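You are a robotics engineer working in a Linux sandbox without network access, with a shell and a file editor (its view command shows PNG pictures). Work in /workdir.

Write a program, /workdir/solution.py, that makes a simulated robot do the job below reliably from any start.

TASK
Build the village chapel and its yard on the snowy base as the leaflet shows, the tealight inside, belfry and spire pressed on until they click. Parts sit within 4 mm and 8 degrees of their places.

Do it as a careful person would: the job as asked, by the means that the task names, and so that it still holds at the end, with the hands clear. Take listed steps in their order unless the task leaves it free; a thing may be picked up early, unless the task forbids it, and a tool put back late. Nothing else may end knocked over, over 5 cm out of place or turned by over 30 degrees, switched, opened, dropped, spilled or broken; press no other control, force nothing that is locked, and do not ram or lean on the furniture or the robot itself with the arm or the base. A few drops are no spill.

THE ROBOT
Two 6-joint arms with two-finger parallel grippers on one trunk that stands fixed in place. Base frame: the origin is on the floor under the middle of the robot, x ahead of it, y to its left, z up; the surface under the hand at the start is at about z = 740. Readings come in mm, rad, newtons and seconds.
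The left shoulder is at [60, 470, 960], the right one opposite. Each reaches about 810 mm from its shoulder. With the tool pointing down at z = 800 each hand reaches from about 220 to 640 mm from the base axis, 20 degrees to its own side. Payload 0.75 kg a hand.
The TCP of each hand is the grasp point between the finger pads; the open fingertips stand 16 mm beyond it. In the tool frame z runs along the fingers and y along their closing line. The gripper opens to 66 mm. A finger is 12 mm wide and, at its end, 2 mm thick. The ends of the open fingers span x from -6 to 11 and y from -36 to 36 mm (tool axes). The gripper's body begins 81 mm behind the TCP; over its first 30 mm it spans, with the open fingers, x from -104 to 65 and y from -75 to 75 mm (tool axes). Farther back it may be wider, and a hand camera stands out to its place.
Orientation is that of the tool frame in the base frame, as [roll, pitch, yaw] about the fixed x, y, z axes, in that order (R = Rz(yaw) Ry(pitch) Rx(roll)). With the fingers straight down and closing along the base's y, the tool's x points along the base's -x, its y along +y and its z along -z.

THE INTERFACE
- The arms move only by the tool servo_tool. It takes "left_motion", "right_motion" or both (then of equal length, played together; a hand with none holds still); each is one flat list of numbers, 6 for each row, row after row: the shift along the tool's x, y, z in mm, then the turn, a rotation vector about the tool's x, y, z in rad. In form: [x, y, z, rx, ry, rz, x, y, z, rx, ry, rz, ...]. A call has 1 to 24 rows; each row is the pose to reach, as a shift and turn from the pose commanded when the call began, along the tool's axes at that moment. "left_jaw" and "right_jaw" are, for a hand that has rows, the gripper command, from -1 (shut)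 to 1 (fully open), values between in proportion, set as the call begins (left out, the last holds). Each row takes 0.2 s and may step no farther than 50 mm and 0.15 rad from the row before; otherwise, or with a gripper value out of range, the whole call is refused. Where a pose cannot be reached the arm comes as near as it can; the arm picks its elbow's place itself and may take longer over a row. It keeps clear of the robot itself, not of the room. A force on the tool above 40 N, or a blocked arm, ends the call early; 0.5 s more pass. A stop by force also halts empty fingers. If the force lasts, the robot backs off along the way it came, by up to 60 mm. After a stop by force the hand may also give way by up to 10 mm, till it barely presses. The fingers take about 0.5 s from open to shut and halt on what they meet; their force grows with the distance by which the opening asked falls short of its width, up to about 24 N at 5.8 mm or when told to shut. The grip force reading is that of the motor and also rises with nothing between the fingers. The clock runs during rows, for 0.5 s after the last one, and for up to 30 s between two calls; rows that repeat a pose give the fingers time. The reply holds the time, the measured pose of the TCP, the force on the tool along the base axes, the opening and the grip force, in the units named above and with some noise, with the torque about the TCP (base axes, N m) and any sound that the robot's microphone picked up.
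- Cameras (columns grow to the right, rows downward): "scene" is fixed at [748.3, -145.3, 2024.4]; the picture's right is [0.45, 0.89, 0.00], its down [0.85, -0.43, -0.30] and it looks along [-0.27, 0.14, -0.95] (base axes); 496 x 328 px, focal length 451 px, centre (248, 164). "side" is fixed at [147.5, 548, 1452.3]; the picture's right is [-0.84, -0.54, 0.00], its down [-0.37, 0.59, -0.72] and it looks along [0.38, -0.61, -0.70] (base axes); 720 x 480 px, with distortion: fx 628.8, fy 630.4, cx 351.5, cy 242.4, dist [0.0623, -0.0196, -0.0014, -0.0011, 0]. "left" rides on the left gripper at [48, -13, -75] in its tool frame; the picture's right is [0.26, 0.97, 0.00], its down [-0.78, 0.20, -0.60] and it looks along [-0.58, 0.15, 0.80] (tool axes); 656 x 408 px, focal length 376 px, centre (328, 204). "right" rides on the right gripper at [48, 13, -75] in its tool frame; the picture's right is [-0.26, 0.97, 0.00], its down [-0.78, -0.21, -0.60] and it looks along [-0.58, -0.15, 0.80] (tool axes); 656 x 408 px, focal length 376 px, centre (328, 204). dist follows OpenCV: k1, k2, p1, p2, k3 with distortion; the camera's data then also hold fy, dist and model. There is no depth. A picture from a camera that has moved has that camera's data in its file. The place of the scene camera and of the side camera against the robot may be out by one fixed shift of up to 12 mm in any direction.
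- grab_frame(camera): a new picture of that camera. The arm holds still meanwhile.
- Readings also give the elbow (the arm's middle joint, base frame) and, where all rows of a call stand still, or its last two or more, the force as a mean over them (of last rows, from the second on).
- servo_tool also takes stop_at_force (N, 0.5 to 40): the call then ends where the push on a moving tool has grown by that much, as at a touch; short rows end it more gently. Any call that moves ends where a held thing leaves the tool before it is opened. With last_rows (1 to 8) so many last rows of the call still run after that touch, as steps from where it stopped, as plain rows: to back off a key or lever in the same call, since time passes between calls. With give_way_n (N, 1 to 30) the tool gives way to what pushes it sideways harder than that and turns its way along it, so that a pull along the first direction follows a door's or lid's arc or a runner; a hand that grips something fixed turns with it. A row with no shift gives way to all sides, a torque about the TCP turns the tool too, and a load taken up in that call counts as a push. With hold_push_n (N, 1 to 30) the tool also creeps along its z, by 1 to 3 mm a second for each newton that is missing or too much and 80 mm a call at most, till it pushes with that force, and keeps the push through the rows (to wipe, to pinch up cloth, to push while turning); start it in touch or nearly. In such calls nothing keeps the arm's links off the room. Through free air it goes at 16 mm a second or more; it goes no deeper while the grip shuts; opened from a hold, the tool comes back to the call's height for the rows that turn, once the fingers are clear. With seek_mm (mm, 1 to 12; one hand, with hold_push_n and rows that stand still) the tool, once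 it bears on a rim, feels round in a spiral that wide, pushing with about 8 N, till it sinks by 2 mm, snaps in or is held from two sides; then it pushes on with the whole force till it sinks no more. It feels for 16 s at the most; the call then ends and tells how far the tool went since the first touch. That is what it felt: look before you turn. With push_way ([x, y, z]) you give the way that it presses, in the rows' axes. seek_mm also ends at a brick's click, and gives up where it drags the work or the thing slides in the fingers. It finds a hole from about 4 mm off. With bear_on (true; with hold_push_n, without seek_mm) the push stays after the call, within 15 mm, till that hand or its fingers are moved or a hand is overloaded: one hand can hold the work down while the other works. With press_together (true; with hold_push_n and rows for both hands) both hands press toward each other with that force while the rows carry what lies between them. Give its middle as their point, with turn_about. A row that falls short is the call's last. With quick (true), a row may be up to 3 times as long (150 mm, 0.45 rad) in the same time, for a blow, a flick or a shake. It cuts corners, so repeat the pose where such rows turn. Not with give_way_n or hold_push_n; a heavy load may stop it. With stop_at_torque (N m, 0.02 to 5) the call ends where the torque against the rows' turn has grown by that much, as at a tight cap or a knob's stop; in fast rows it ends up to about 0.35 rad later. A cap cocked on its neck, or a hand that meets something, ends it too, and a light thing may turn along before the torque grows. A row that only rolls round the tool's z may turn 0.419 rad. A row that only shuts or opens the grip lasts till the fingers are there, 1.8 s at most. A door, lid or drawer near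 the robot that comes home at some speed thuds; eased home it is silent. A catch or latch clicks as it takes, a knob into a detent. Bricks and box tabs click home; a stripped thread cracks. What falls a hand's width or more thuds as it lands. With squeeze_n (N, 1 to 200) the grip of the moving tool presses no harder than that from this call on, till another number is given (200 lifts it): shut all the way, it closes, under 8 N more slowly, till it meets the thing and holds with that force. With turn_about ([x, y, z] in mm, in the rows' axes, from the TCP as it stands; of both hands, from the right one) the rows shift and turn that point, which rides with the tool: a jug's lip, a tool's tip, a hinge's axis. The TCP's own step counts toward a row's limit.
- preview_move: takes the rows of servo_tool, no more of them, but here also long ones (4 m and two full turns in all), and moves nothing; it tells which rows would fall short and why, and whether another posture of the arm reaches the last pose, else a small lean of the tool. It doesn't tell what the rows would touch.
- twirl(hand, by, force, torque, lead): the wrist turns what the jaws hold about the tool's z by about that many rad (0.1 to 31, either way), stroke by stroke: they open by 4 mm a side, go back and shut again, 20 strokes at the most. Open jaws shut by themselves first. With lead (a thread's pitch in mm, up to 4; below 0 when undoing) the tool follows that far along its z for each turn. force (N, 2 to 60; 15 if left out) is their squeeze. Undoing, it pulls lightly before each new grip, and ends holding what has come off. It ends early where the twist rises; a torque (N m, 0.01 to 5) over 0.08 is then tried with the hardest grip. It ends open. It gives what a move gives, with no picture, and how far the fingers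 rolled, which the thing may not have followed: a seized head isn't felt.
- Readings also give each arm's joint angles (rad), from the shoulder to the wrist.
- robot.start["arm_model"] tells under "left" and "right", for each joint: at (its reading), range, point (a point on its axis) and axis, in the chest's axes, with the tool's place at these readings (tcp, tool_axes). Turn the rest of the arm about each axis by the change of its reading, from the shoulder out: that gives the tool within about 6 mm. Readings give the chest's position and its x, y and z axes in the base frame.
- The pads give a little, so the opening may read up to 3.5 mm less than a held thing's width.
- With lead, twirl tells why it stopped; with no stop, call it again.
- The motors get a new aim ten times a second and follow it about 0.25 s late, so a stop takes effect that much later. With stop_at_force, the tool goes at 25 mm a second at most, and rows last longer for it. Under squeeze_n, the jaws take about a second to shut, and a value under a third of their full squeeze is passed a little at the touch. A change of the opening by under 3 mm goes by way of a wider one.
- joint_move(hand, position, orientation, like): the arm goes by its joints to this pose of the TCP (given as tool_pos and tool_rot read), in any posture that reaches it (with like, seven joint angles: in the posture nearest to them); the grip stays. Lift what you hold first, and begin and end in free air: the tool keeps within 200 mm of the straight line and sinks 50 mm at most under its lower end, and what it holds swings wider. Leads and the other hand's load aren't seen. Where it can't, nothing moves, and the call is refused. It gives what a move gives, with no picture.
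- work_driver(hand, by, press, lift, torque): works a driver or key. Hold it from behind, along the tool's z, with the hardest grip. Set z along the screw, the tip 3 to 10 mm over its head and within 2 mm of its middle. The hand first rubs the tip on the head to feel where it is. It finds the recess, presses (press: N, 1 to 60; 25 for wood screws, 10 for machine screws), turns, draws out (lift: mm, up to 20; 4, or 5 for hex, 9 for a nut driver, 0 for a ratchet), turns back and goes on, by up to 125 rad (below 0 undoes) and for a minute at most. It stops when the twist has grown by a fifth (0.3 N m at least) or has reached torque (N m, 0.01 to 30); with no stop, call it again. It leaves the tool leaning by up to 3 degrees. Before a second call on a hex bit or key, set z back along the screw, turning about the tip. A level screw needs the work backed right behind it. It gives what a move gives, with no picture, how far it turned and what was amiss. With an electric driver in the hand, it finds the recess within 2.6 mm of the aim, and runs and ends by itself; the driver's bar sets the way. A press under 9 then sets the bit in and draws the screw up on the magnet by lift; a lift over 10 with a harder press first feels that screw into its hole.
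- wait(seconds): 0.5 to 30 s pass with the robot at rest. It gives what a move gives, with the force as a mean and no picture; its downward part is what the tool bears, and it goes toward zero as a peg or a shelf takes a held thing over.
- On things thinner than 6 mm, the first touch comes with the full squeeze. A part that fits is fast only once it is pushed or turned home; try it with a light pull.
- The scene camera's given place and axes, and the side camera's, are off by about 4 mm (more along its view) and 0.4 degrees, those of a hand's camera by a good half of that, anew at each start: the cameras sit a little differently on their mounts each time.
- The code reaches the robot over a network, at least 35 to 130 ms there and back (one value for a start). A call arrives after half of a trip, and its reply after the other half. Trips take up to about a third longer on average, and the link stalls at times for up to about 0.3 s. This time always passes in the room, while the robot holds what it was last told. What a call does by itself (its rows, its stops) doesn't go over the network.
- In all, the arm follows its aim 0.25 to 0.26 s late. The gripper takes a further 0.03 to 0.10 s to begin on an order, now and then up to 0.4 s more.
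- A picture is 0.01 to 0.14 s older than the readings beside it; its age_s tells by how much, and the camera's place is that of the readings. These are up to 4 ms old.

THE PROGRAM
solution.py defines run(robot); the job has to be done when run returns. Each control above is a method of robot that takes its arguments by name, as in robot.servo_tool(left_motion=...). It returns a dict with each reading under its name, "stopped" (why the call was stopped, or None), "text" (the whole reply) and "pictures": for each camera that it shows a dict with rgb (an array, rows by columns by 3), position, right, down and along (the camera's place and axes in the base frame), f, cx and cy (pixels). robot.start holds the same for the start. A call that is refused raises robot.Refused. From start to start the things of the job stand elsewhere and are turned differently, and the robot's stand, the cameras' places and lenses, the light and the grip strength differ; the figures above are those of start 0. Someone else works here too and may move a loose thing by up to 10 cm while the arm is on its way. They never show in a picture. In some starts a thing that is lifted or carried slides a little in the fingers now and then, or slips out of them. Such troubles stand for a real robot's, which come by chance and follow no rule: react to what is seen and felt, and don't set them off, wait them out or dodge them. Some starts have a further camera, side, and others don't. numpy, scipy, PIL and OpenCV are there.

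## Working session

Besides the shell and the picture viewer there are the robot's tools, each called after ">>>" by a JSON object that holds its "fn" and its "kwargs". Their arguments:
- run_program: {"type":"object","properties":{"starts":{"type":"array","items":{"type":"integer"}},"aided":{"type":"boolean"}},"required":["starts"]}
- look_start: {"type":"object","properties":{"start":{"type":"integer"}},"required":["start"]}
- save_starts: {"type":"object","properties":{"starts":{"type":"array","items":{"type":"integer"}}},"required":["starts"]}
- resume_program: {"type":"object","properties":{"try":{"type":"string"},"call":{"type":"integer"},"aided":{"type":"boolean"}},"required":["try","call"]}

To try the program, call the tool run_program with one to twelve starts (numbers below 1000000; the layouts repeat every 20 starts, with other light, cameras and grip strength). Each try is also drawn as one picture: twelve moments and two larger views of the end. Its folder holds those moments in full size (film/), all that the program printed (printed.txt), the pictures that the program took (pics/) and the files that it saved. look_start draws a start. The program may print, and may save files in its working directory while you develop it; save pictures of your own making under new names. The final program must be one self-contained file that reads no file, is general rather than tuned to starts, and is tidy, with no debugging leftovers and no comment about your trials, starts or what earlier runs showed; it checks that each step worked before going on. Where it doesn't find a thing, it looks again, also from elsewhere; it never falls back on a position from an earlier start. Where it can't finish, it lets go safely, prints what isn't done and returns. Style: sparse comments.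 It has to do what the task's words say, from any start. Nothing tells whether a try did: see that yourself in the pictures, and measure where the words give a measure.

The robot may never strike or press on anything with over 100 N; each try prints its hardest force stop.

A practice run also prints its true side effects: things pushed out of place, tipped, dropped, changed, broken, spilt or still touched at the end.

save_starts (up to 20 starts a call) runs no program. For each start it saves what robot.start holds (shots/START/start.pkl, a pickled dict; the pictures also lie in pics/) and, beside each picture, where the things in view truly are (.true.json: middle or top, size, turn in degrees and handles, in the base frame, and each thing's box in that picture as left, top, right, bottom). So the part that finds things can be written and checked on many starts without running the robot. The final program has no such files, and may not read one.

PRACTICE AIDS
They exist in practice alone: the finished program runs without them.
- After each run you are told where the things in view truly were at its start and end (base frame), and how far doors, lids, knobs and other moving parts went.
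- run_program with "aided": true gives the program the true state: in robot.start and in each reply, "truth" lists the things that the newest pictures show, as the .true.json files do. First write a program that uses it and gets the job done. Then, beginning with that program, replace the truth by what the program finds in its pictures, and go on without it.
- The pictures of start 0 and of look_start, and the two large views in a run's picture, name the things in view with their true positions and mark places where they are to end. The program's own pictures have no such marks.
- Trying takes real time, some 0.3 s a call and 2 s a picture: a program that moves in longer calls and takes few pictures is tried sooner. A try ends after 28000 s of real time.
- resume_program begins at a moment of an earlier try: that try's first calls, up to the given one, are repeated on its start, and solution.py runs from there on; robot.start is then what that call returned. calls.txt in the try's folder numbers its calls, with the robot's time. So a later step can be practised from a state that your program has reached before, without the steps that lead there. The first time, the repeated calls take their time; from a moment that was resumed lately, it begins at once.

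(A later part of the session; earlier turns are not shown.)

```bash
cd /workdir; ls; ls src dev runs; wc -l src/*.py dev/*.py; cat src/a_geom.py src/b_cam.py
```

```text
dev
pics
runs
shots
solution.py
src
start0
view
dev:
arm0.py
arm1.py
ba.pkl
ba2.pkl
crop.py
dump.py
env0.py
kin.py
m1.py
m2.py
m3.py
m4.py
model0.py
mont.py
ov.py
t1.py
t2.py
t3.py
t4.py
t5.py
t6.py
t7.py
t8.py
viz.py

runs:
002_start0
003_start0
004_start0
004_start1
004_start2
005_start19
006_start0

src:
a_geom.py
b_cam.py
  209 src/a_geom.py
  133 src/b_cam.py
   22 dev/arm0.py
   80 dev/arm1.py
   15 dev/crop.py
    6 dev/dump.py
    6 dev/env0.py
   40 dev/kin.py
   13 dev/m1.py
   33 dev/m2.py
   30 dev/m3.py
   24 dev/m4.py
   73 dev/model0.py
   15 dev/mont.py
   14 dev/ov.py
   15 dev/t1.py
   14 dev/t2.py
   18 dev/t3.py
   22 dev/t4.py
   25 dev/t5.py
   12 dev/t6.py
   24 dev/t7.py
   25 dev/t8.py
  134 dev/viz.py
 1002 total
import itertools

import cv2
import numpy as np
from scipy.spatial.transform import Rotation

cv2.setNumThreads(1)
DEG = np.pi / 180
EX, EY, EZ = np.eye(3)
TABLE_Z = 740.0


# ---------------------------------------------------------------- poses

def skew(v):
    return np.array([[0, -v[2], v[1]], [v[2], 0, -v[0]], [-v[1], v[0], 0]])


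def expm(w):
    t = np.sqrt(w[0] ** 2 + w[1] ** 2 + w[2] ** 2)
    if t < 1e-12:
        return np.eye(3)
    k = skew(np.asarray(w) / t)
    return np.eye(3) + np.sin(t) * k + (1 - np.cos(t)) * k @ k


def logm(R):
    return Rotation.from_matrix(R).as_rotvec()


def pose(p=(0, 0, 0), R=None):
    T = np.eye(4)
    T[:3, 3] = p
    if R is not None:
        T[:3, :3] = R
    return T


def turn(axis, degrees):
    return pose(R=expm(np.asarray(axis, float) * degrees * DEG))


def inv(T):
    return pose(-T[:3, :3].T @ T[:3, 3], T[:3, :3].T)


def apply(T, X):
    return np.asarray(X) @ T[:3, :3].T + T[:3, 3]


def nudge(T, d):
    """Shift and turn a pose along its own axes."""
    return T @ pose(d[:3], expm(d[3:]))


def between(A, B):
    D = inv(A) @ B
    return np.r_[D[:3, 3], logm(D[:3, :3])]


def raised(T, dz):
    return pose((0, 0, dz)) @ T


def heading(T):
    return np.arctan2(T[1, 0], T[0, 0]) / DEG


def slant(T):
    return np.arccos(np.clip(T[2, 2], -1, 1)) / DEG


def norm(v):
    return np.linalg.norm(v, axis=-1)


# ---------------------------------------------------------------- solids

def inside(poly, P):
    a, b = poly, np.roll(poly, -1, 0)
    x, y = P[:, :1], P[:, 1:2]
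    cross = a[:, 0] + (y - a[:, 1]) * (b[:, 0] - a[:, 0]) / (b[:, 1] - a[:, 1] + 1e-12)
    return (((a[:, 1] > y) != (b[:, 1] > y)) & (x < cross)).sum(1) % 2 == 1


def along(a, b, step):
    n = max(1, int(norm(b - a) / step + 0.37))
    return a + (np.arange(n)[:, None] + 0.5) / n * (b - a), np.tile((b - a) / norm(b - a), (n, 1))


def outline(poly, z, step):
    pts = np.c_[poly, np.full(len(poly), z)]
    return [along(a, b, step) for a, b in zip(pts, np.roll(pts, -1, 0))]


def corners(lo, hi):
    return np.array(list(itertools.product(*zip(lo, hi))), float)


class Prism:
    """A polygon drawn out along its own z, with marks painted on its end faces."""

    def __init__(self, poly, z0, z1, paint, frame=None, marks=(), side=None, step=3.0):
        self.poly, self.z = np.array(poly, float), (z0, z1)
        self.paint, self.side = paint, paint if side is None else side
        self.frame = np.eye(4) if frame is None else frame
        self.marks = [(np.array(p, float), colour, ends) for p, colour, ends in marks]
        self.box = corners(np.r_[self.poly.min(0), z0], np.r_[self.poly.max(0), z1])
        self.rims = []
        for end, z in enumerate(self.z):
            edges = outline(self.poly, z, step)
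            edges += [e for p, _, ends in self.marks if end in ends for e in outline(p, z, min(step, 3.0))]
            self.rims += edges
        if z1 - z0 > 1.5:
            self.rims += [along(np.r_[p, z0], np.r_[p, z1], step) for p in self.poly]
        self.rims = [np.vstack(x) for x in zip(*self.rims)]

    def edges(self, eye):
        return self.rims

    def cast(self, o, D):
        a = self.poly
        e = np.roll(a, -1, 0) - a
        w = a - o[:2]
        den = D[:, :1] * e[:, 1] - D[:, 1:2] * e[:, 0] + 1e-12
        t = (w[:, 0] * e[:, 1] - w[:, 1] * e[:, 0]) / den
        s = (w[:, 0] * D[:, 1:2] - w[:, 1] * D[:, :1]) / den
        z = o[2] + t * D[:, 2:]
        t[(t < 0) | (s < 0) | (s > 1) | (z < self.z[0]) | (z > self.z[1])] = np.inf
        face, t = t.argmin(1) + 2, t.min(1)
        paint = np.full(len(D), self.side)
        if not self.z[0] <= o[2] <= self.z[1]:
            end = int(o[2] > self.z[1])
            tc = (self.z[end] - o[2]) / (D[:, 2] + 1e-12)
            P = o[:2] + tc[:, None] * D[:, :2]
            k = np.flatnonzero((tc > 0) & (tc < t) & inside(a, P))
            t[k], face[k], paint[k] = tc[k], end, self.paint
            for poly, colour, ends in self.marks:
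                if end in ends:
                    j = k[((P[k] > poly.min(0)) & (P[k] < poly.max(0))).all(1)]
                    paint[j[inside(poly, P[j])]] = colour
        return t, paint, face


class Lathe:
    """A turned shape: rows of (radius, height, paint of the band up to the next row)."""

    def __init__(self, rows, frame=None, step=2.0):
        rows = np.array(rows, float)
        self.r, self.h, self.paint = rows[:, 0], rows[:, 1], rows[:-1, 2].astype(int)
        self.frame = np.eye(4) if frame is None else frame
        self.box = corners((-self.r.max(),) * 2 + (self.h.min(),), (self.r.max(),) * 2 + (self.h.max(),))
        self.step = step
        way = np.unwrap(np.arctan2(np.diff(self.h), np.diff(self.r)))
        sharp = np.r_[True, (abs(np.diff(way)) > 0.6) | (np.diff(self.paint) != 0), True]
        self.rings = []
        for r, h in rows[sharp & (self.r > 1), :2]:
            a = np.linspace(0, 2 * np.pi, int(6.3 * r / step + 4.37), endpoint=False)
            self.rings.append((np.c_[r * np.cos(a), r * np.sin(a), h + 0 * a], np.c_[-np.sin(a), np.cos(a), 0 * a]))

    def edges(self, eye):
        found = list(self.rings)
        far, way = np.hypot(eye[0], eye[1]) + 1e-9, np.arctan2(eye[1], eye[0])
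        for r0, r1, h0, h1 in zip(self.r, self.r[1:], self.h, self.h[1:]):
            if abs(h1 - h0) > 0.2:
                c = (r0 + (r1 - r0) / (h1 - h0) * (eye[2] - h0)) / far
                for a in (way + np.arccos(c), way - np.arccos(c)) if abs(c) < 1 else ():
                    u = np.array([np.cos(a), np.sin(a)])
                    found.append(along(np.r_[r0 * u, h0], np.r_[r1 * u, h1], self.step))
        return [np.vstack(x) for x in zip(*found)]

    def cast(self, o, D):
        r0, r1, h0, h1 = self.r[:-1], self.r[1:], self.h[:-1], self.h[1:]
        flat = abs(h1 - h0) < 1e-6
        k = (r1 - r0) / np.where(flat, 1, h1 - h0)
        c0, dz = r0 + k * (o[2] - h0), D[:, 2:] + 1e-12
        A = (D[:, :2] ** 2).sum(1)[:, None] - (k * dz) ** 2
        B = (D[:, :2] @ o[:2])[:, None] - c0 * k * dz
        disc = B * B - A * (o[:2] @ o[:2] - c0 * c0)
        best = np.full(A.shape, np.inf)
        for sign in (-1, 1):
            t = (-B + sign * np.sqrt(np.maximum(disc, 0))) / (A + 1e-15)
            z = o[2] + t * dz
            best = np.where((disc > 0) & (t > 0) & ((z - h0) * (z - h1) <= 0) & (t < best), t, best)
        t = (h0[flat] - o[2]) / dz
        r = np.hypot(o[0] + t * D[:, :1], o[1] + t * D[:, 1:2])
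        best[:, flat] = np.where((t > 0) & ((r - r0[flat]) * (r - r1[flat]) <= 0), t, np.inf)
        band = best.argmin(1)
        return best.min(1), self.paint[band], flat[band] * (band + 1)


def rect(x, y, w, h):
    return [(x - w / 2, y - h / 2), (x + w / 2, y - h / 2), (x + w / 2, y + h / 2), (x - w / 2, y + h / 2)]


def disc(x, y, r, n=16, span=(0, 360)):
    a = np.linspace(span[0], span[1], n, endpoint=span[1] - span[0] < 360) * DEG
    return list(zip(x + r * np.cos(a), y + r * np.sin(a)))


def arch(x, y0, y1, r):
    return [(x - r, y0), (x + r, y0)] + disc(x, y1 - r, r, 7, (0, 180))


def mirrored(half):
    return list(half) + [(-x, y) for x, y in half[::-1] if x > 0]


UPRIGHT = turn(EX, 90)


# ---------------------------------------------------------------- pictures

def log_colour(rgb):
    L = np.log(np.maximum(rgb, 0) + 12.0)
    return np.stack([L[..., 0] - L[..., 1], L[..., 2] - L[..., 1], L.mean(-1)], -1)


class Picture:
    def __init__(self, data):
        rgb, self.f, self.c = data["rgb"], float(data["f"]), np.array([data["cx"], data["cy"]], float) - 0.5
        if data.get("dist") is not None:
            K = np.array([[self.f, 0, self.c[0]], [0, data.get("fy", self.f), self.c[1]], [0, 0, 1]])
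            plain = K.copy()
            plain[1, 1] = self.f
            rgb = cv2.undistort(np.ascontiguousarray(rgb), K, np.array(data["dist"], float), None, plain)
        self.rgb = np.ascontiguousarray(rgb, np.float32)
        self.size = np.array(rgb.shape[1::-1])
        u, _, v = np.linalg.svd(np.array([data["right"], data["down"], data["along"]], float).T)
        self.T = pose(data["position"], u @ v)
        self.cast = np.zeros(3)

    def project(self, Xc):
        return self.f * Xc[..., :2] / np.maximum(Xc[..., 2:], 1e-3) + self.c

    def rays(self, uv):
        return np.c_[(uv - self.c) / self.f, np.ones(len(uv))]

    def sample(self, uv):
        uv = uv.astype(np.float32)
        return cv2.remap(self.rgb, uv[..., 0], uv[..., 1], cv2.INTER_LINEAR, borderMode=cv2.BORDER_REPLICATE)

    def within(self, uv, rim=3):
        return ((uv > rim) & (uv < self.size - 1 - rim)).all(-1)

    def trace(self, T, items, uv):
        """Depth, paint, item and face that the model shows at these pixels of a camera at T."""
        D = self.rays(uv)
        down = D @ T[2, :3]
        depth = np.where(down < -1e-3, (TABLE_Z - T[2, 3]) / np.minimum(down, -1e-3), 1e5)
        x, y = T[:2, 3:] + T[:2, :3] @ D.T * depth
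        paint = np.where((x > 270) & (x < 650) & (y > -300) & (y < 270), TABLE, ANY)
        item, face = np.full(len(uv), -1), np.zeros(len(uv), int)
        back = inv(T)
        for i, (solids, where) in enumerate(items):
            for j, solid in enumerate(solids):
                M = back @ where @ solid.frame
                box = apply(M, solid.box)
                if box[:, 2].max() < 5:
                    continue
                k = np.arange(len(uv))
                if box[:, 2].min() > 1:
                    box = self.project(box)
                    k = np.flatnonzero(((uv >= box.min(0)) & (uv <= box.max(0))).all(1))
                if len(k):
                    t, p, f = solid.cast(-M[:3, 3] @ M[:3, :3], D[k] @ M[:3, :3])
                    hit = t < depth[k]
                    k = k[hit]
                    depth[k], paint[k], item[k], face[k] = t[hit], p[hit], i, f[hit] + 100 * j
        return depth, paint, item, face

    def likeness(self, rgb, paint):
        """From 0 to 1: how well these colours go with these paints."""
        d = (log_colour(rgb) - self.cast - PAINT_MEAN[paint]) / PAINT_SPREAD[paint]
        return np.where(paint == ANY, 0.5, (1 + (d * d).sum(-1) / 6) ** -2.5)


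class Edges:
    """The model's edge points that a camera should see, with the paints on their two sides."""

    def __init__(self, pic, T, items, wanted, most=260):
        back = inv(T)
        X, way, owner = [np.zeros((0, 3))], [np.zeros((0, 3))], [np.zeros(0, int)]
        for i in wanted:
            solids, where = items[i]
            for solid in solids:
                x, w = solid.edges(apply(inv(where @ solid.frame), T[:3, 3]))
                X.append(apply(solid.frame, x))
                way.append(w @ solid.frame[:3, :3].T)
                owner.append(np.full(len(x), i))
        X, way, owner = np.vstack(X), np.vstack(way), np.concatenate(owner)
        M = np.array([back @ where for _, where in items])[owner]
        Xc = np.einsum("nij,nj->ni", M[:, :3, :3], X) + M[:, :3, 3]
        uv = pic.project(Xc)
        t = pic.project(Xc + 0.1 * np.einsum("nij,nj->ni", M[:, :3, :3], way)) - uv
        k = np.flatnonzero((Xc[:, 2] > 25) & pic.within(uv) & (norm(t) * Xc[:, 2] > 0.025 * pic.f))
        k = k[pic.trace(T, items, uv[k])[0] > Xc[k, 2] - 0.7]
        n = t[k, ::-1] * [-1, 1] / norm(t[k])[:, None]
        depth, paint, item, face = (a.reshape(4, -1) for a in pic.trace(
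            T, items, np.vstack([uv[k] + s * n for s in (-0.6, 0.6, -2.2, 2.2)])))
        good = (paint[0] == paint[2]) & (paint[1] == paint[3]) & (paint != HIDDEN).all(0)
        own = item[:2] == owner[k]
        good &= (own | (depth[:2] > Xc[k, 2] - 3)).all(0) & own.any(0)
        crease = paint[0] == paint[1]
        good &= ~crease | (((face[0] != face[1]) | (item[0] != item[1])) & (face[0] == face[2]) & (face[1] == face[3]))
        for i in wanted:
            mine = np.flatnonzero(good & (owner[k] == i))
            if len(mine) > most:
                good[mine] = False
                good[mine[np.linspace(0, len(mine) - 1, most).astype(int)]] = True
        self.index = k = k[good]
        self.X, self.owner, self.uv, self.n = X[k], owner[k], uv[k], n[good]
        self.paint, self.crease = paint[:2, good], crease[good]

    def match(self, pic, uv, reach):
        """Offset along each normal to the best-fitting edge in the picture, and its quality."""
        if not len(uv):
            return np.zeros(0), np.zeros(0)
        half = int(np.ceil(2 * np.max(reach))) + 5
        s = np.arange(-half, half + 1) / 2
        line = uv[:, None] + s[:, None] * self.n[:, None]
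        side = (self.n[:, ::-1] * [0.8, -0.8])[:, None]
        rgb = (pic.sample(line) + pic.sample(line + side) + pic.sample(line - side)) / 3
        step = norm(rgb[:, 6:-4] - rgb[:, 4:-6])
        wide = norm(rgb[:, 7:-3] - rgb[:, 3:-7])
        slope = step + 0.5 * wide
        lo, hi = rgb[:, 1:-9], rgb[:, 9:-1]
        contrast = norm(hi - lo) / (norm(hi + lo) / 2 + 30)
        a, b = self.paint[:, :, None]
        right = pic.likeness(lo, a) * pic.likeness(hi, b)
        wrong = pic.likeness(lo, b) * pic.likeness(hi, a)
        quality = right ** 0.35 * np.minimum(2 * right / (right + wrong + 1e-9), 1) * contrast / (contrast + 0.12)
        peak = np.zeros(slope.shape, bool)
        peak[:, 1:-1] = (slope[:, 1:-1] >= slope[:, :-2]) & (slope[:, 1:-1] > slope[:, 2:]) & (slope[:, 1:-1] > 7)
        peak &= slope > 0.6 * cv2.dilate(slope, np.ones((1, 9), np.uint8))
        s = s[5:-5] / np.reshape(reach, (-1, 1))
        j = np.argmax(quality * peak * (abs(s) <= 1) * (1 - 0.5 * s * s), 1)
        i = np.arange(len(j))
        found = quality[i, j] * peak[i, j]
        j = np.clip(j, 1, slope.shape[1] - 2)
        y0, y1, y2 = slope[i, j - 1], slope[i, j], slope[i, j + 1]
        return (j + 5 - half + np.clip(0.5 * (y0 - y2) / (y0 - 2 * y1 + y2 - 1e-9), -1, 1)) / 2, found
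```

```bash
cd /workdir; cat dev/model0.py dev/viz.py dev/env0.py dev/kin.py dev/arm1.py
```

```text
PAINTS = dict(
    ANY=((128, 128, 128), (1, 1, 1)), HIDDEN=((30, 30, 30), (.1, .1, .5)), TABLE=((120, 70, 62), (.13, .08, .4)),
    SNOW=((195, 195, 182), (.06, .07, .25)), HOLE=((55, 55, 50), (.08, .1, .55)), STONE=((125, 115, 95), (.06, .08, .3)),
    WOOD=((185, 135, 75), (.1, .15, .45)), BLUE=((52, 52, 85), (.1, .16, .45)), GOLD=((165, 120, 35), (.12, .3, .45)),
    WHITE=((170, 165, 155), (.07, .08, .35)), RED=((140, 35, 30), (.22, .12, .4)), BLACK=((35, 33, 30), (.1, .1, .5)),
    GREEN=((40, 60, 42), (.15, .15, .5)), TINSEL=((125, 100, 50), (.12, .2, .5)), SHADE=((110, 110, 102), (.07, .08, .4)))
globals().update({k: i for i, k in enumerate(PAINTS)})
PAINT_RGB = np.array([v[0] for v in PAINTS.values()], float)
PAINT_MEAN = log_colour(PAINT_RGB)
PAINT_SPREAD = np.array([v[1] for v in PAINTS.values()], float)

G0 = dict(bw=250, bd=190, cu=-20, gv0=-12, gv1=62, tv=25, tr=18.3, gsw=50.6, gsd=5.6, fsw=56.6, fsd=4.6, hr=3.1,
          f0u=-113, f0v=-42, f1u=-72, f1v=-82, f2u=40, f2v=-82, f3u=113, f3v=-42,
          h0u=-106, h0v=65, h1u=96, h1v=16, h2u=80, h2v=68, h3u=-72, h3v=-46, h4u=50, h4v=-40,
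          su=-20, sv=-31, sp=18, sw=26, sd=14, plinth=-14,
          rw=116, r0=-160, r1=160, stw=40, stl=280,
          ws=37, wsw=5.6, wsh=32.5, wx=16, wy0=14, wy1=45.5, wr=9.5, wt=2,
          ga=115.5, gs=68.5, gsl=43, gw=5.6, tab=10, dy1=61, dr=15, dt=3.4, oy=81.5, orr=10, py=61, pr=18.5,
          fp=12, fw=8, fs=36, fr0=26.5, fr1=31, fb=12.3,
          ra=60, rx=61, rt=4.5, rgw=7, rgt=77, rgb=62, pgr=4, pgh=12, pgt=2.5, pgc=3,
          th=24, tf0=2.2, tf1=4, tfh=29, 
          br=14, bh=34, sr=15, sh=12, sr1=6, sh1=30, sh2=58, sr2=1.2,
          lf=5.5, lfh=14, lfh1=21, lp=2, lg0=62, lgr0=6, lgr1=7, lg1=77, lcr=9,
          nb=13, nbz=22, nh=9, nhz=40, nbr=8.5, nbh=47, nbh1=49, nhr=5.6, nsz=33, nsr=9,
          t0=19, t1=17, tk=7, tr0=15, tr1=1.5, u0=19, ur0=19, ur1=1.5, peg=2.75,
          )
class NS:
    def __init__(s, d): s.__dict__.update(d)
def shapes(G):
    g = NS(G); S = {}
    top, both = (1,), (0, 1)
    marks = [(rect(g.cu, v, g.gsw, g.gsd), HOLE, top) for v in (g.gv0, g.gv1)] + [(disc(g.cu, g.tv, g.tr, 32), SHADE, top)]
    marks += [(rect(G[f'f{i}u'], G[f'f{i}v'], *((g.fsd, g.fsw) if i in (0, 3) else (g.fsw, g.fsd))), HOLE, top) for i in range(4)]
    marks += [(disc(G[f'h{i}u'], G[f'h{i}v'], g.hr, 12), HOLE, top) for i in range(5)]
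    marks += [(rect(g.su, g.sv - i * g.sp, g.sw, g.sd), STONE, top) for i in range(4)]
    S['base'] = [Prism(rect(0, 0, g.bw, g.bd), g.plinth, 0, SNOW, marks=marks, side=SHADE, step=6), Prism(rect(0, 0, 254, 194), -20, g.plinth, WOOD, step=12)]
    S['rack'] = [Prism(rect(0, (g.r0 + g.r1) / 2, g.rw, g.r1 - g.r0), -16, 0, WOOD, step=6)]
    S['strip'] = [Prism(rect(0, 0, g.stl, g.stw), -16, 0, WOOD, step=5)]
    a, b = g.ws - g.wsw / 2, g.ws + g.wsw / 2
    marks = [(arch(x, g.wy0 + t, g.wy1 - t, g.wr - t), c, both) for x in (-g.wx, g.wx) for t, c in ((0, WHITE), (g.wt, GOLD))]
    S['wall'] = [Prism(mirrored([(a, 0), (a, g.wsh), (b, g.wsh), (b, 0), (50, 0), (50, 64)]), -2.5, 2.5, BLUE, UPRIGHT, marks)]
    a, b = g.ws - g.gw / 2, g.ws + g.gw / 2; y = lambda x: g.ga - (g.ga - g.gs) * x / 50
    gable = mirrored([(25, 0), (25, g.tab), (50, g.tab), (50, g.gs), (b, y(b)), (b, g.gsl), (a, g.gsl), (a, y(a)), (0, g.ga)])
    S['door'] = [Prism(gable, -2.5, 2.5, BLUE, UPRIGHT, [(arch(0, g.tab, g.dy1, g.dr), WHITE, top), (arch(0, g.tab, g.dy1 - g.dt, g.dr - g.dt), RED, top), (disc(0, g.oy, g.orr), WHITE, both), (disc(0, g.oy, g.orr - g.wt), GOLD, both)])]
    S['window'] = [Prism(gable, -2.5, 2.5, BLUE, UPRIGHT, [(disc(0, g.py, g.pr, 20), WHITE, both), (disc(0, g.py, g.pr - g.wt, 20), GOLD, both)])]
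    P = [(-28, 0), (28, 0)]
    for i in (2, 1, 0, -1, -2):
        x = i * g.fp
        P += [(x + g.fw / 2, g.fb)] * (i < 2) + [(x + g.fw / 2, g.fs), (x, 40), (x - g.fw / 2, g.fs)] + [(x - g.fw / 2, g.fb)] * (i > -2)
    S['fence'] = [Prism(P, -2, 2, WHITE, UPRIGHT), Prism(rect(0, (g.fr0 + g.fr1) / 2, 50, g.fr1 - g.fr0), -1.9, 1.9, WHITE, UPRIGHT)]
    k = (g.ga - g.gs) / 50; nx, nz = np.array([k, 1]) / np.hypot(k, 1)
    roof = [(0, g.ra), (g.rx, 0), (g.rx + g.rt * nx, g.rt * nz), (0, g.ra + g.rt / nz), (-g.rx - g.rt * nx, g.rt * nz), (-g.rx, 0)]
    peg = lambda z: [(g.pgr, z, WOOD), (g.pgr, z + g.pgh - g.pgc, WOOD), (g.pgt, z + g.pgh, WOOD), (0, z + g.pgh, WOOD)]
    S['roof'] = [Prism(roof, -56, 56, SNOW, UPRIGHT, side=SNOW, step=4), Prism([(g.rgw, g.rgb), (g.rgw, g.rgt), (-g.rgw, g.rgt), (-g.rgw, g.rgb), (0, g.rgb + 3)], -56, 56, RED, UPRIGHT), Lathe(peg(g.rgt))]
    S['tea'] = [Lathe([(0, 0, WHITE), (18, 0, WHITE), (18, g.th, WHITE), (g.tf0, g.th, GOLD), (g.tf1, g.tfh, GOLD), (0.8, 42, GOLD), (0, 42, GOLD)])]
    S['belfry'] = [Lathe([(0, 0, WHITE), (g.br, 0, WHITE), (g.br, g.bh, WHITE)] + peg(g.bh))]
    S['spire'] = [Lathe([(0, 0, GOLD), (g.sr, 0, GOLD), (g.sr, g.sh, GOLD), (g.sr1, g.sh1, GOLD), (g.sr2, g.sh2, GOLD), (0, g.sh2, GOLD)])]
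    foot = lambda c: [(0, 0, c), (g.peg, 0, c), (g.peg, 10, c)]
    S['lantern'] = [Lathe(foot(BLACK) + [(g.lf, 10, BLACK), (g.lf, g.lfh, BLACK), (g.lp, g.lfh1, BLACK), (g.lp, g.lg0, GOLD), (g.lgr0, g.lg0, GOLD), (g.lgr1, g.lg1, BLACK), (g.lcr, g.lg1, BLACK), (0.3, 87.4, BLACK)])]
    ball = lambda r, z, a0, a1, n: [(r * np.cos(a * DEG), z + r * np.sin(a * DEG), WHITE) for a in np.linspace(a0, a1, n)]
    S['snowman'] = [Lathe(foot(WHITE) + ball(g.nb, g.nbz, -66, 52, 8)[:-1] + [(g.nsr, g.nsz - 1.5, RED), (g.nsr, g.nsz + 1.5, RED)] + ball(g.nh, g.nhz, -30, 40, 5)[:-1] + [(6.5, g.nbh, BLACK), (g.nbr, g.nbh, BLACK), (g.nbr, g.nbh1, BLACK), (g.nhr, g.nbh1, BLACK), (g.nhr, 60.4, BLACK), (0, 60.4, BLACK)])]
    S['tree'] = [Lathe(foot(WOOD) + [(g.tk, 10, WOOD), (g.tk, g.t1, GREEN), (g.tr0, g.t0, GREEN), (g.tr1, 70, GREEN), (0, 70, GREEN)])]
    S['tall'] = [Lathe(foot(WOOD) + [(g.tk, 10, WOOD), (g.tk, g.t1, TINSEL), (g.ur0, g.u0, TINSEL), (g.ur1, 100, TINSEL), (0, 100, TINSEL)])]
    return S
def fingers(gap):
    out = []
    for s in (1, -1):
        F = pose((0, s * gap / 2, 0)) @ pose(R=np.array([[0, 0, s], [s, 0, 0], [0, 1, 0.]]))
        out.append(Prism([(-.5, 17), (3, 17), (18, -25), (30, -60), (-.5, -60)], -8, 8, HIDDEN, F))
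        out.append(Prism([(-.5, 0), (10, 0), (20, -25), (30, -60), (-.5, -60)], -14, 14, HIDDEN, F))
        out.append(Prism([(-.5, -25), (20, -25), (30, -62), (-.5, -62)], -26, 26, HIDDEN, F))
    return out
def render(pic, T, items, sc=1):
    W, H = pic.size
    uv = np.stack(np.meshgrid(np.arange(0, W, sc), np.arange(0, H, sc)), -1).astype(float)
    d, p, it, f = pic.trace(T, items, uv.reshape(-1, 2))
    return (PAINT_RGB[p] * (1 - 0.05 * (f % 5))[:, None]).reshape(*uv.shape[:2], 3).astype(np.uint8)
def overlay(pic, T, items, wanted, s=2, reach=2.5):
    im = cv2.resize((255 * (pic.rgb / 255) ** 0.8).astype(np.uint8)[:, :, ::-1], None, fx=s, fy=s, interpolation=cv2.INTER_CUBIC)
    E = Edges(pic, T, items, wanted, 2000)
    d, q = E.match(pic, E.uv, reach)
    for u, dd, qq in zip(E.uv, d, q):
        c = (0, 255, 0) if qq > 0.15 and abs(dd) < 0.8 else (0, 255, 255) if qq > 0.15 else (255, 0, 255)
        cv2.circle(im, tuple(np.round(((u + .5) * s - .5) * 8).astype(int)), 7, c, -1, cv2.LINE_AA, 3)
    return im
def tile(ims, cols):
    H = max(i.shape[0] for i in ims); W = max(i.shape[1] for i in ims)
    ims = [cv2.copyMakeBorder(i, 0, H - i.shape[0], 0, W - i.shape[1], 0) for i in ims]
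    while len(ims) % cols: ims.append(np.zeros_like(ims[0]))
    return np.vstack([np.hstack(ims[i:i + cols]) for i in range(0, len(ims), cols)])
def jac(pic, Tc, Tb, X, n):
    """d(offset along n)/d(camera nudge), d/d(body nudge), pixel"""
    M = inv(Tc) @ Tb
    Xc = apply(M, X)
    g = pic.f / Xc[:, 2:] * np.c_[n, -(n * Xc[:, :2]).sum(1) / Xc[:, 2]]
    gb = g @ M[:3, :3]
    return -np.c_[g, np.cross(Xc, g)], np.c_[gb, np.cross(X, gb)], pic.project(Xc), gb
def coarse(pic, T, items, wanted, R=50, rolls=(-5, -2.5, 0, 2.5, 5)):
    E = Edges(pic, T, [(s, w) for s, w in items if getattr(s[0], 'side', 0) != HIDDEN], wanted, 150)
    k = ~E.crease
    sm = cv2.GaussianBlur(pic.rgb, (0, 0), 1.2)
    maps = np.array([pic.likeness(sm, np.array(p)) if p in E.paint else 0 * sm[..., 0] for p in range(len(PAINT_MEAN))], np.float32) ** 0.5
    P = R + 60
    maps = np.pad(maps, ((0, 0), (P, P), (P, P)))
    g = np.arange(-R, R + 1, 2); best = None
    c = E.uv[k].mean(0)
    for roll in rolls:
        Rm = expm([0, 0, roll * DEG])[:2, :2]
        uv = (E.uv[k] - c) @ Rm.T + c
        sc = 0
        for u, n, a, b in zip(uv, E.n[k], *E.paint[:, k]):
            (x0, y0), (x1, y1) = np.round([u - 2.5 * n + P, u + 2.5 * n + P]).astype(int)
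            w = lambda p, x, y: maps[p, y - R:y + R + 1:2, x - R:x + R + 1:2]
            sc = sc + np.maximum(w(a, x0, y0) * w(b, x1, y1) - w(b, x0, y0) * w(a, x1, y1), 0)
        j = np.unravel_index(sc.argmax(), sc.shape)
        if best is None or sc[j] > best[0]: best = (sc[j], uv + [g[j[1]], g[j[0]]])
    A = pic.rays(E.uv[k]); B = pic.rays(best[1])
    rot = Rotation.align_vectors(A / norm(A)[:, None], B / norm(B)[:, None])[0].as_matrix()
    return T @ pose(R=rot), best[0] / k.sum()
def fit_cam(pic, T, items, wanted, reaches=(10, 7, 4, 2.5, 2), hand=None, sig=(10, 10, 10, .1, .1, .1)):
    T0 = T
    for reach in reaches:
        its = items + ([(hand[0], T @ hand[1])] if hand else [])
        E = Edges(pic, T, its, wanted)
        d, q = E.match(pic, E.uv, reach)
        tgt = (E.uv * E.n).sum(1) + d
        for it in range(4):
            J = np.zeros((len(d), 6)); r = np.zeros(len(d))
            for i in wanted:
                k = E.owner == i
                J[k], _, uv, _ = jac(pic, T, items[i][1], E.X[k], E.n[k])
                r[k] = tgt[k] - (uv * E.n[k]).sum(1)
            w = q * (q > .1) / (1 + (r / (0.3 * reach)) ** 2) ** 2 * np.where(E.crease, .3, 1)
            Pi = np.diag(np.array(sig, float) ** -2)
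            T = nudge(T, np.linalg.solve(J.T * w @ J + Pi, J.T * w @ r + Pi @ between(T, T0)))
    k = ~E.crease
    ok = (q > .15) & (abs(r) < 1)
    return T, ok[k].mean(), np.sqrt(np.mean(r[ok & k] ** 2)), k.sum()
def raw_edges(items, wanted, T):
    X = []
    for i in wanted:
        for s in items[i][0]: X.append(apply(s.frame, s.edges(apply(inv(items[i][1] @ s.frame), T[:3, 3]))[0]))
    return np.vstack(X)
def bundle(views, bodies, G, free, reaches=(4, 3, 2, 2), gsig=5, show=True, crease=.3):
    """views: dicts pic,T,hand,bodies(list of keys seen),wanted(keys). bodies: key -> dict(shape,T,sig)"""
    bk = [k for k, b in bodies.items() if b.get('sig') is not None]
    for b in bodies.values(): b.setdefault('T0', b['T'])
    for v in views: v.setdefault('T0', v['T'])
    Gs = dict(G)
    nG, nB, nV = len(free), len(bk), len(views); N = nG + 6 * nB + 6 * nV
    for reach in reaches:
        S = shapes(G); eps = 0.004
        Sd = [shapes({**G, k: G[k] + eps}) for k in free]
        Js, rs, qs = [], [], []
        for vi, v in enumerate(views):
            mk = lambda S: [(S[bodies[k]['shape']], bodies[k]['T']) for k in v['bodies']] + ([(v['hand'][0], v['T'] @ v['hand'][1])] if v.get('hand') else [])
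            items = mk(S); wanted = [v['bodies'].index(k) for k in v['wanted']]
            pic = v['pic']; E = Edges(pic, v['T'], items, wanted, 700)
            d, q = E.match(pic, E.uv, reach)
            J = np.zeros((len(d), N)); gb = np.zeros((len(d), 3))
            for i in wanted:
                k = E.owner == i
                jc, jb, _, gb[k] = jac(pic, v['T'], items[i][1], E.X[k], E.n[k])
                J[k, nG + 6 * nB + 6 * vi:nG + 6 * nB + 6 * vi + 6] = jc
                if v['bodies'][i] in bk:
                    o = nG + 6 * bk.index(v['bodies'][i]); J[k, o:o + 6] = jb
            X0 = raw_edges(items, wanted, v['T'])
            for gi in range(nG):
                X1 = raw_edges(mk(Sd[gi]), wanted, v['T'])
                if X1.shape == X0.shape: J[:, gi] = ((X1 - X0)[E.index] * gb).sum(1) / eps
            Js.append(J); rs.append(d); qs.append(q * (q > .1) * np.where(E.crease, crease, 1))
            v['stat'] = (np.mean((q > .15) & (abs(d) < 1)) if len(d) else 0, len(d))
        J, r, q = np.vstack(Js), np.concatenate(rs), np.concatenate(qs)
        pw = np.r_[np.full(nG, gsig ** -2.), np.ravel([np.array(bodies[k]['sig'], float) ** -2 for k in bk]), np.tile(np.array([15, 15, 15, .1, .1, .1]) ** -2, nV)]
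        p0 = np.r_[[Gs[k] - G[k] for k in free], np.ravel([between(bodies[k]['T'], bodies[k]['T0']) for k in bk]), np.ravel([between(v['T'], v['T0']) for v in views])]
        x = np.zeros(N)
        for it in range(5):
            w = q / (1 + ((r - J @ x) / (0.35 * reach)) ** 2) ** 2
            H = J.T * w @ J + np.diag(pw)
            x = np.linalg.solve(H, J.T * w @ r + pw * p0)
        for i, k in enumerate(free): G[k] += x[i]
        for i, k in enumerate(bk): bodies[k]['T'] = nudge(bodies[k]['T'], x[nG + 6 * i:nG + 6 * i + 6])
        for i, v in enumerate(views): v['T'] = nudge(v['T'], x[nG + 6 * nB + 6 * i:nG + 6 * nB + 6 * i + 6])
    sd = np.sqrt(np.diag(np.linalg.inv(H)))
    if show:
        print('rms', np.sqrt((w * (r - J @ x) ** 2).sum() / w.sum()).round(3), [(round(v['stat'][0], 2), v['stat'][1]) for v in views])
        print(', '.join(f'{k}={G[k]:.2f}' + ('?' if sd[i] > .5 else '') for i, k in enumerate(free)))
def vitems(v, bodies, G):
    S = shapes(G)
    return [(S[bodies[k]['shape']], bodies[k]['T']) for k in v['bodies']] + ([(v['hand'][0], v['T'] @ v['hand'][1])] if v.get('hand') else [])
def vshow(v, bodies, G, s=1):
    return overlay(v['pic'], v['T'], vitems(v, bodies, G), [v['bodies'].index(k) for k in v['wanted']], s)
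def rectify(pic, T, plane, x0, x1, y0, y1, s=6, grid=10):
    xs, ys = np.arange(x0, x1, 1 / s), np.arange(y1, y0, -1 / s)
    P = np.stack([*np.meshgrid(xs, ys), np.zeros((len(ys), len(xs)))], -1)
    uv = pic.project(apply(inv(T) @ plane, P)).astype(np.float32)
    im = cv2.remap((255 * (pic.rgb / 255) ** .75).astype(np.uint8)[:, :, ::-1], uv[..., 0], uv[..., 1], cv2.INTER_CUBIC)
    ov = im.copy()
    for x in range(-200, 200, grid):
        if x0 < x < x1: X = int(round((x - x0) * s)); cv2.line(ov, (X, 14), (X, len(ys)), (0, 255, 255)); cv2.putText(im, str(x), (X - 10, 11), 0, .38, (0, 255, 255)); cv2.putText(ov, str(x), (X - 10, 11), 0, .38, (0, 255, 255))
        if y0 < x < y1: Y = int(round((y1 - x) * s)); cv2.line(ov, (26, Y), (len(xs), Y), (0, 255, 255)); cv2.putText(im, str(x), (0, Y + 4), 0, .38, (0, 255, 255)); cv2.putText(ov, str(x), (0, Y + 4), 0, .38, (0, 255, 255))
    return cv2.addWeighted(im, .7, ov, .3, 0)
def mkview(o, bodies_, wanted):
    tag, c, data, rl, rr = o; r = rl if c == 'left' else rr
    pic = Picture(data)
    return dict(tag=tag, pic=pic, T=pic.T, hand=(fingers(r[c + '_finger_gap']), inv(pic.T) @ tool_of(r, c)), bodies=list(bodies_), wanted=list(wanted), r=r, side=c)
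import pickle, json, time, sys, glob
for f in ('src/a_geom.py', 'src/b_cam.py', 'dev/model0.py', 'dev/viz.py'): exec(compile(open(f).read(), f, 'exec'))
np.set_printoptions(suppress=True, precision=2, linewidth=200)
def tool_of(r, side): return pose(r[side + '_tool_pos'], Rotation.from_euler('xyz', r[side + '_tool_rot']).as_matrix())
def truth(s): return json.load(open(f'shots/{s % 20}/pics/000_scene.true.json'))['things']
def tpose(t, z): return pose((*t['centre'][:2], z)) @ turn(EZ, t['yaw'])
import numpy as np
from scipy.spatial.transform import Rotation as Rot
def rpy(r): return Rot.from_euler('xyz', r).as_matrix()
DOWN = np.diag([-1., 1., -1.])
def rz(a): return Rot.from_euler('z', a, degrees=True).as_matrix()
def ry(a): return Rot.from_euler('y', a, degrees=True).as_matrix()
def rx(a): return Rot.from_euler('x', a, degrees=True).as_matrix()
def expm(w):
    t = np.linalg.norm(w)
    if t < 1e-12: return np.eye(3)
    k = w / t
    K = np.array([[0, -k[2], k[1]], [k[2], 0, -k[0]], [-k[1], k[0], 0]])
    return np.eye(3) + np.sin(t) * K + (1 - np.cos(t)) * K @ K
def logm(R): return Rot.from_matrix(R).as_rotvec()
class Kin:
    def __init__(s, start, side):
        m = start['arm_model'][side]
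        k = [0, 1, 3, 4, 5, 6]
        s.at = np.array(m['at'])[k]; s.lim = np.array(m['range'])[k]
        s.pt = np.array(m['point'])[k] + start['chest position']
        s.ax = np.array(m['axis'])[k]; s.ax /= np.linalg.norm(s.ax, axis=1)[:, None]
        s.tcp = np.array(m['tcp']) + start['chest position']
        u, _, v = np.linalg.svd(np.array(m['tool_axes']).T); s.R0 = u @ v
    def fk(s, q):
        R, t = np.eye(3), np.zeros(3); P, A = [], []
        for i in range(6):
            P.append(R @ s.pt[i] + t); A.append(R @ s.ax[i])
            E = expm(s.ax[i] * (q[i] - s.at[i]))
            t = R @ (s.pt[i] - E @ s.pt[i]) + t; R = R @ E
        return R @ s.tcp + t, R @ s.R0, np.array(P), np.array(A)
    def ik(s, p, R, q=None, n=60):
        q = np.array(s.at if q is None else q, float)
        for _ in range(n):
            p1, R1, P, A = s.fk(q)
            e = np.r_[p - p1, 200 * logm(R @ R1.T)]
            if np.linalg.norm(e) < 0.02: break
            J = np.vstack([np.cross(A, p1 - P).T, 200 * A.T])
            d = J.T @ np.linalg.solve(J @ J.T + (25 + 0.02 * e @ e) * np.eye(6), e)
            q = np.clip(q + d, s.lim[:, 0], s.lim[:, 1])
        return q, np.linalg.norm(e)
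import pickle
SH = {'left': np.array([60., 470, 960]), 'right': np.array([60., -470, 960])}
def ik6(side, p, R, near=None):
    """analytic, elbow up, wrist bent either way"""
    sg = -1 if side == 'left' else 1
    w = p - 200 * R[:, 2] - SH[side]
    a = np.arctan2(w[1], w[0]); r = np.hypot(w[0], w[1]); d = np.hypot(r, w[2])
    L1, L2, off = np.hypot(59.55, 300), 300., np.arctan2(59.55, 300)
    c = (d * d - L1 * L1 - L2 * L2) / (2 * L1 * L2)
    if abs(c) > 1: return None
    e = np.arccos(c)
    q2 = np.arctan2(r, w[2]) - np.arctan2(L2 * np.sin(e), L1 + L2 * np.cos(e)) - off
    q3 = e + off
    M = (expm(np.array([0, 0, a])) @ expm(np.array([0, q2 + q3, 0]))).T @ R
    out = []
    for s in (1, -1):
        q5 = s * np.arccos(np.clip(M[2, 2], -1, 1))
        q4 = np.arctan2(s * M[1, 2], s * M[0, 2]); q6 = np.arctan2(s * M[2, 1], -s * M[2, 0])
        q = np.array([sg * a, q2, q3, sg * q4, q5, sg * q6])
        if q2 < 1.2 and abs(q4) < 3.0 and abs(q6) < 3.0 and -1.8 < q5 < 2.17 and q3 < 3.0: out.append(q)
    if not out: return None
    near = np.array([0, 0, 0, 0, 1, 0]) if near is None else near
    return min(out, key=lambda q: np.abs(q - near).sum())
class Arm:
    def __init__(s, robot, side):
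        s.robot, s.side = robot, side
        s.K = Kin(robot.start, side)
        s.p = np.array(robot.start[side + '_tool_pos']); s.R = rpy(robot.start[side + '_tool_rot'])
        s.q = s.K.at.copy()
        pic = robot.start['pictures'][side]
        s.Rc = s.R.T @ np.array([pic['right'], pic['down'], pic['along']]).T
        s.pc = s.R.T @ (pic['position'] - s.p)
    def ori(s, p, tilt, yaw):
        a = np.degrees(np.arctan2(p[1] - SH[s.side][1], p[0] - 60))
        return rz(a) @ ry(-tilt) @ rz(yaw - a) @ DOWN
    def send(s, poses, **kw):
        for k in range(0, len(poses), 24):
            ps = poses[k:k + 24]
            rows = [np.r_[s.R.T @ (p - s.p), logm(s.R.T @ R)] for p, R in ps]
            r = s.robot.servo_tool(**{s.side + '_motion': [float(x) for x in np.ravel(rows)]}, **kw)
            s.p, s.R = ps[-1]
            if r['stopped']: print('STOP', r['stopped'], r['text'][:600])
        s.q = ik6(s.side, s.p, s.R, s.q) if ik6(s.side, s.p, s.R, s.q) is not None else s.q
        s.r = r
        return r
    def goq(s, q, **kw):
        for n in range(1, 200):
            ps = [(s.p, s.R)] + [s.K.fk(s.q + (q - s.q) * (i + 1) / n)[:2] for i in range(n)]
            if all(np.linalg.norm(a[0] - b[0]) < 40 and np.linalg.norm(logm(a[1].T @ b[1])) < 0.14 for a, b in zip(ps, ps[1:])): break
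        s.q = q
        return s.send(ps[1:] + ps[-1:], **kw)
    def go(s, p, R, **kw):
        q = ik6(s.side, np.array(p, float), R, s.q)
        if q is None: print('unreachable', p); return
        return s.goq(q, **kw)
    def lin(s, p, R, step=20, **kw):
        p = np.array(p, float); w = logm(s.R.T @ R)
        n = int(max(1, np.ceil(np.linalg.norm(p - s.p) / step), np.ceil(np.linalg.norm(w) / 0.1)))
        return s.send([(s.p + (p - s.p) * (i + 1) / n, s.R @ expm(w * (i + 1) / n)) for i in range(n)], **kw)
    def jaw(s, v, **kw):
        return s.send([(s.p, s.R)] * 4, **{s.side + '_jaw': v}, **kw)
    def view(s, T, az, el, dist, zmin=880):
        """camera at azimuth/elevation from the target T"""
        v = np.array([np.cos(np.radians(el)) * np.cos(np.radians(az)), np.cos(np.radians(el)) * np.sin(np.radians(az)), np.sin(np.radians(el))])
        best = None
        for dd in (0, 20, 40, 60, 90):
            c = np.array(T) + (dist + dd) * v
            x = np.cross([0.01, 0, 1], v); x /= np.linalg.norm(x)
            for roll in range(0, 360, 10):
                C = np.array([x, np.cross(-v, x), -v]).T @ rz(roll)
                R = C @ s.Rc.T; p = c - R @ s.pc
                q = ik6(s.side, p, R)
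                if q is None or abs(q[3]) > 1.6 or q[4] < 0.2: continue
                pts = np.array([[x, y, z] for x in (-110, 70) for y in (-75, 75) for z in (-81, -160)] + [[0, 36, 16], [0, -36, 16]]) @ R.T + p
                if pts[:, 2].min() < zmin or (pts[:, 0] - 0.75 * (pts[:, 2] - 740)).max() > 630: continue
                cost = abs(q[3]) + 0.3 * abs(q[5] - s.q[5]) - min(q[2], 0.8)
                if best is None or cost < best[0]: best = (cost, q)
            if best: break
        if best is None: print('no view', T, az, el); return False
        s.goq(best[1]); return True
```

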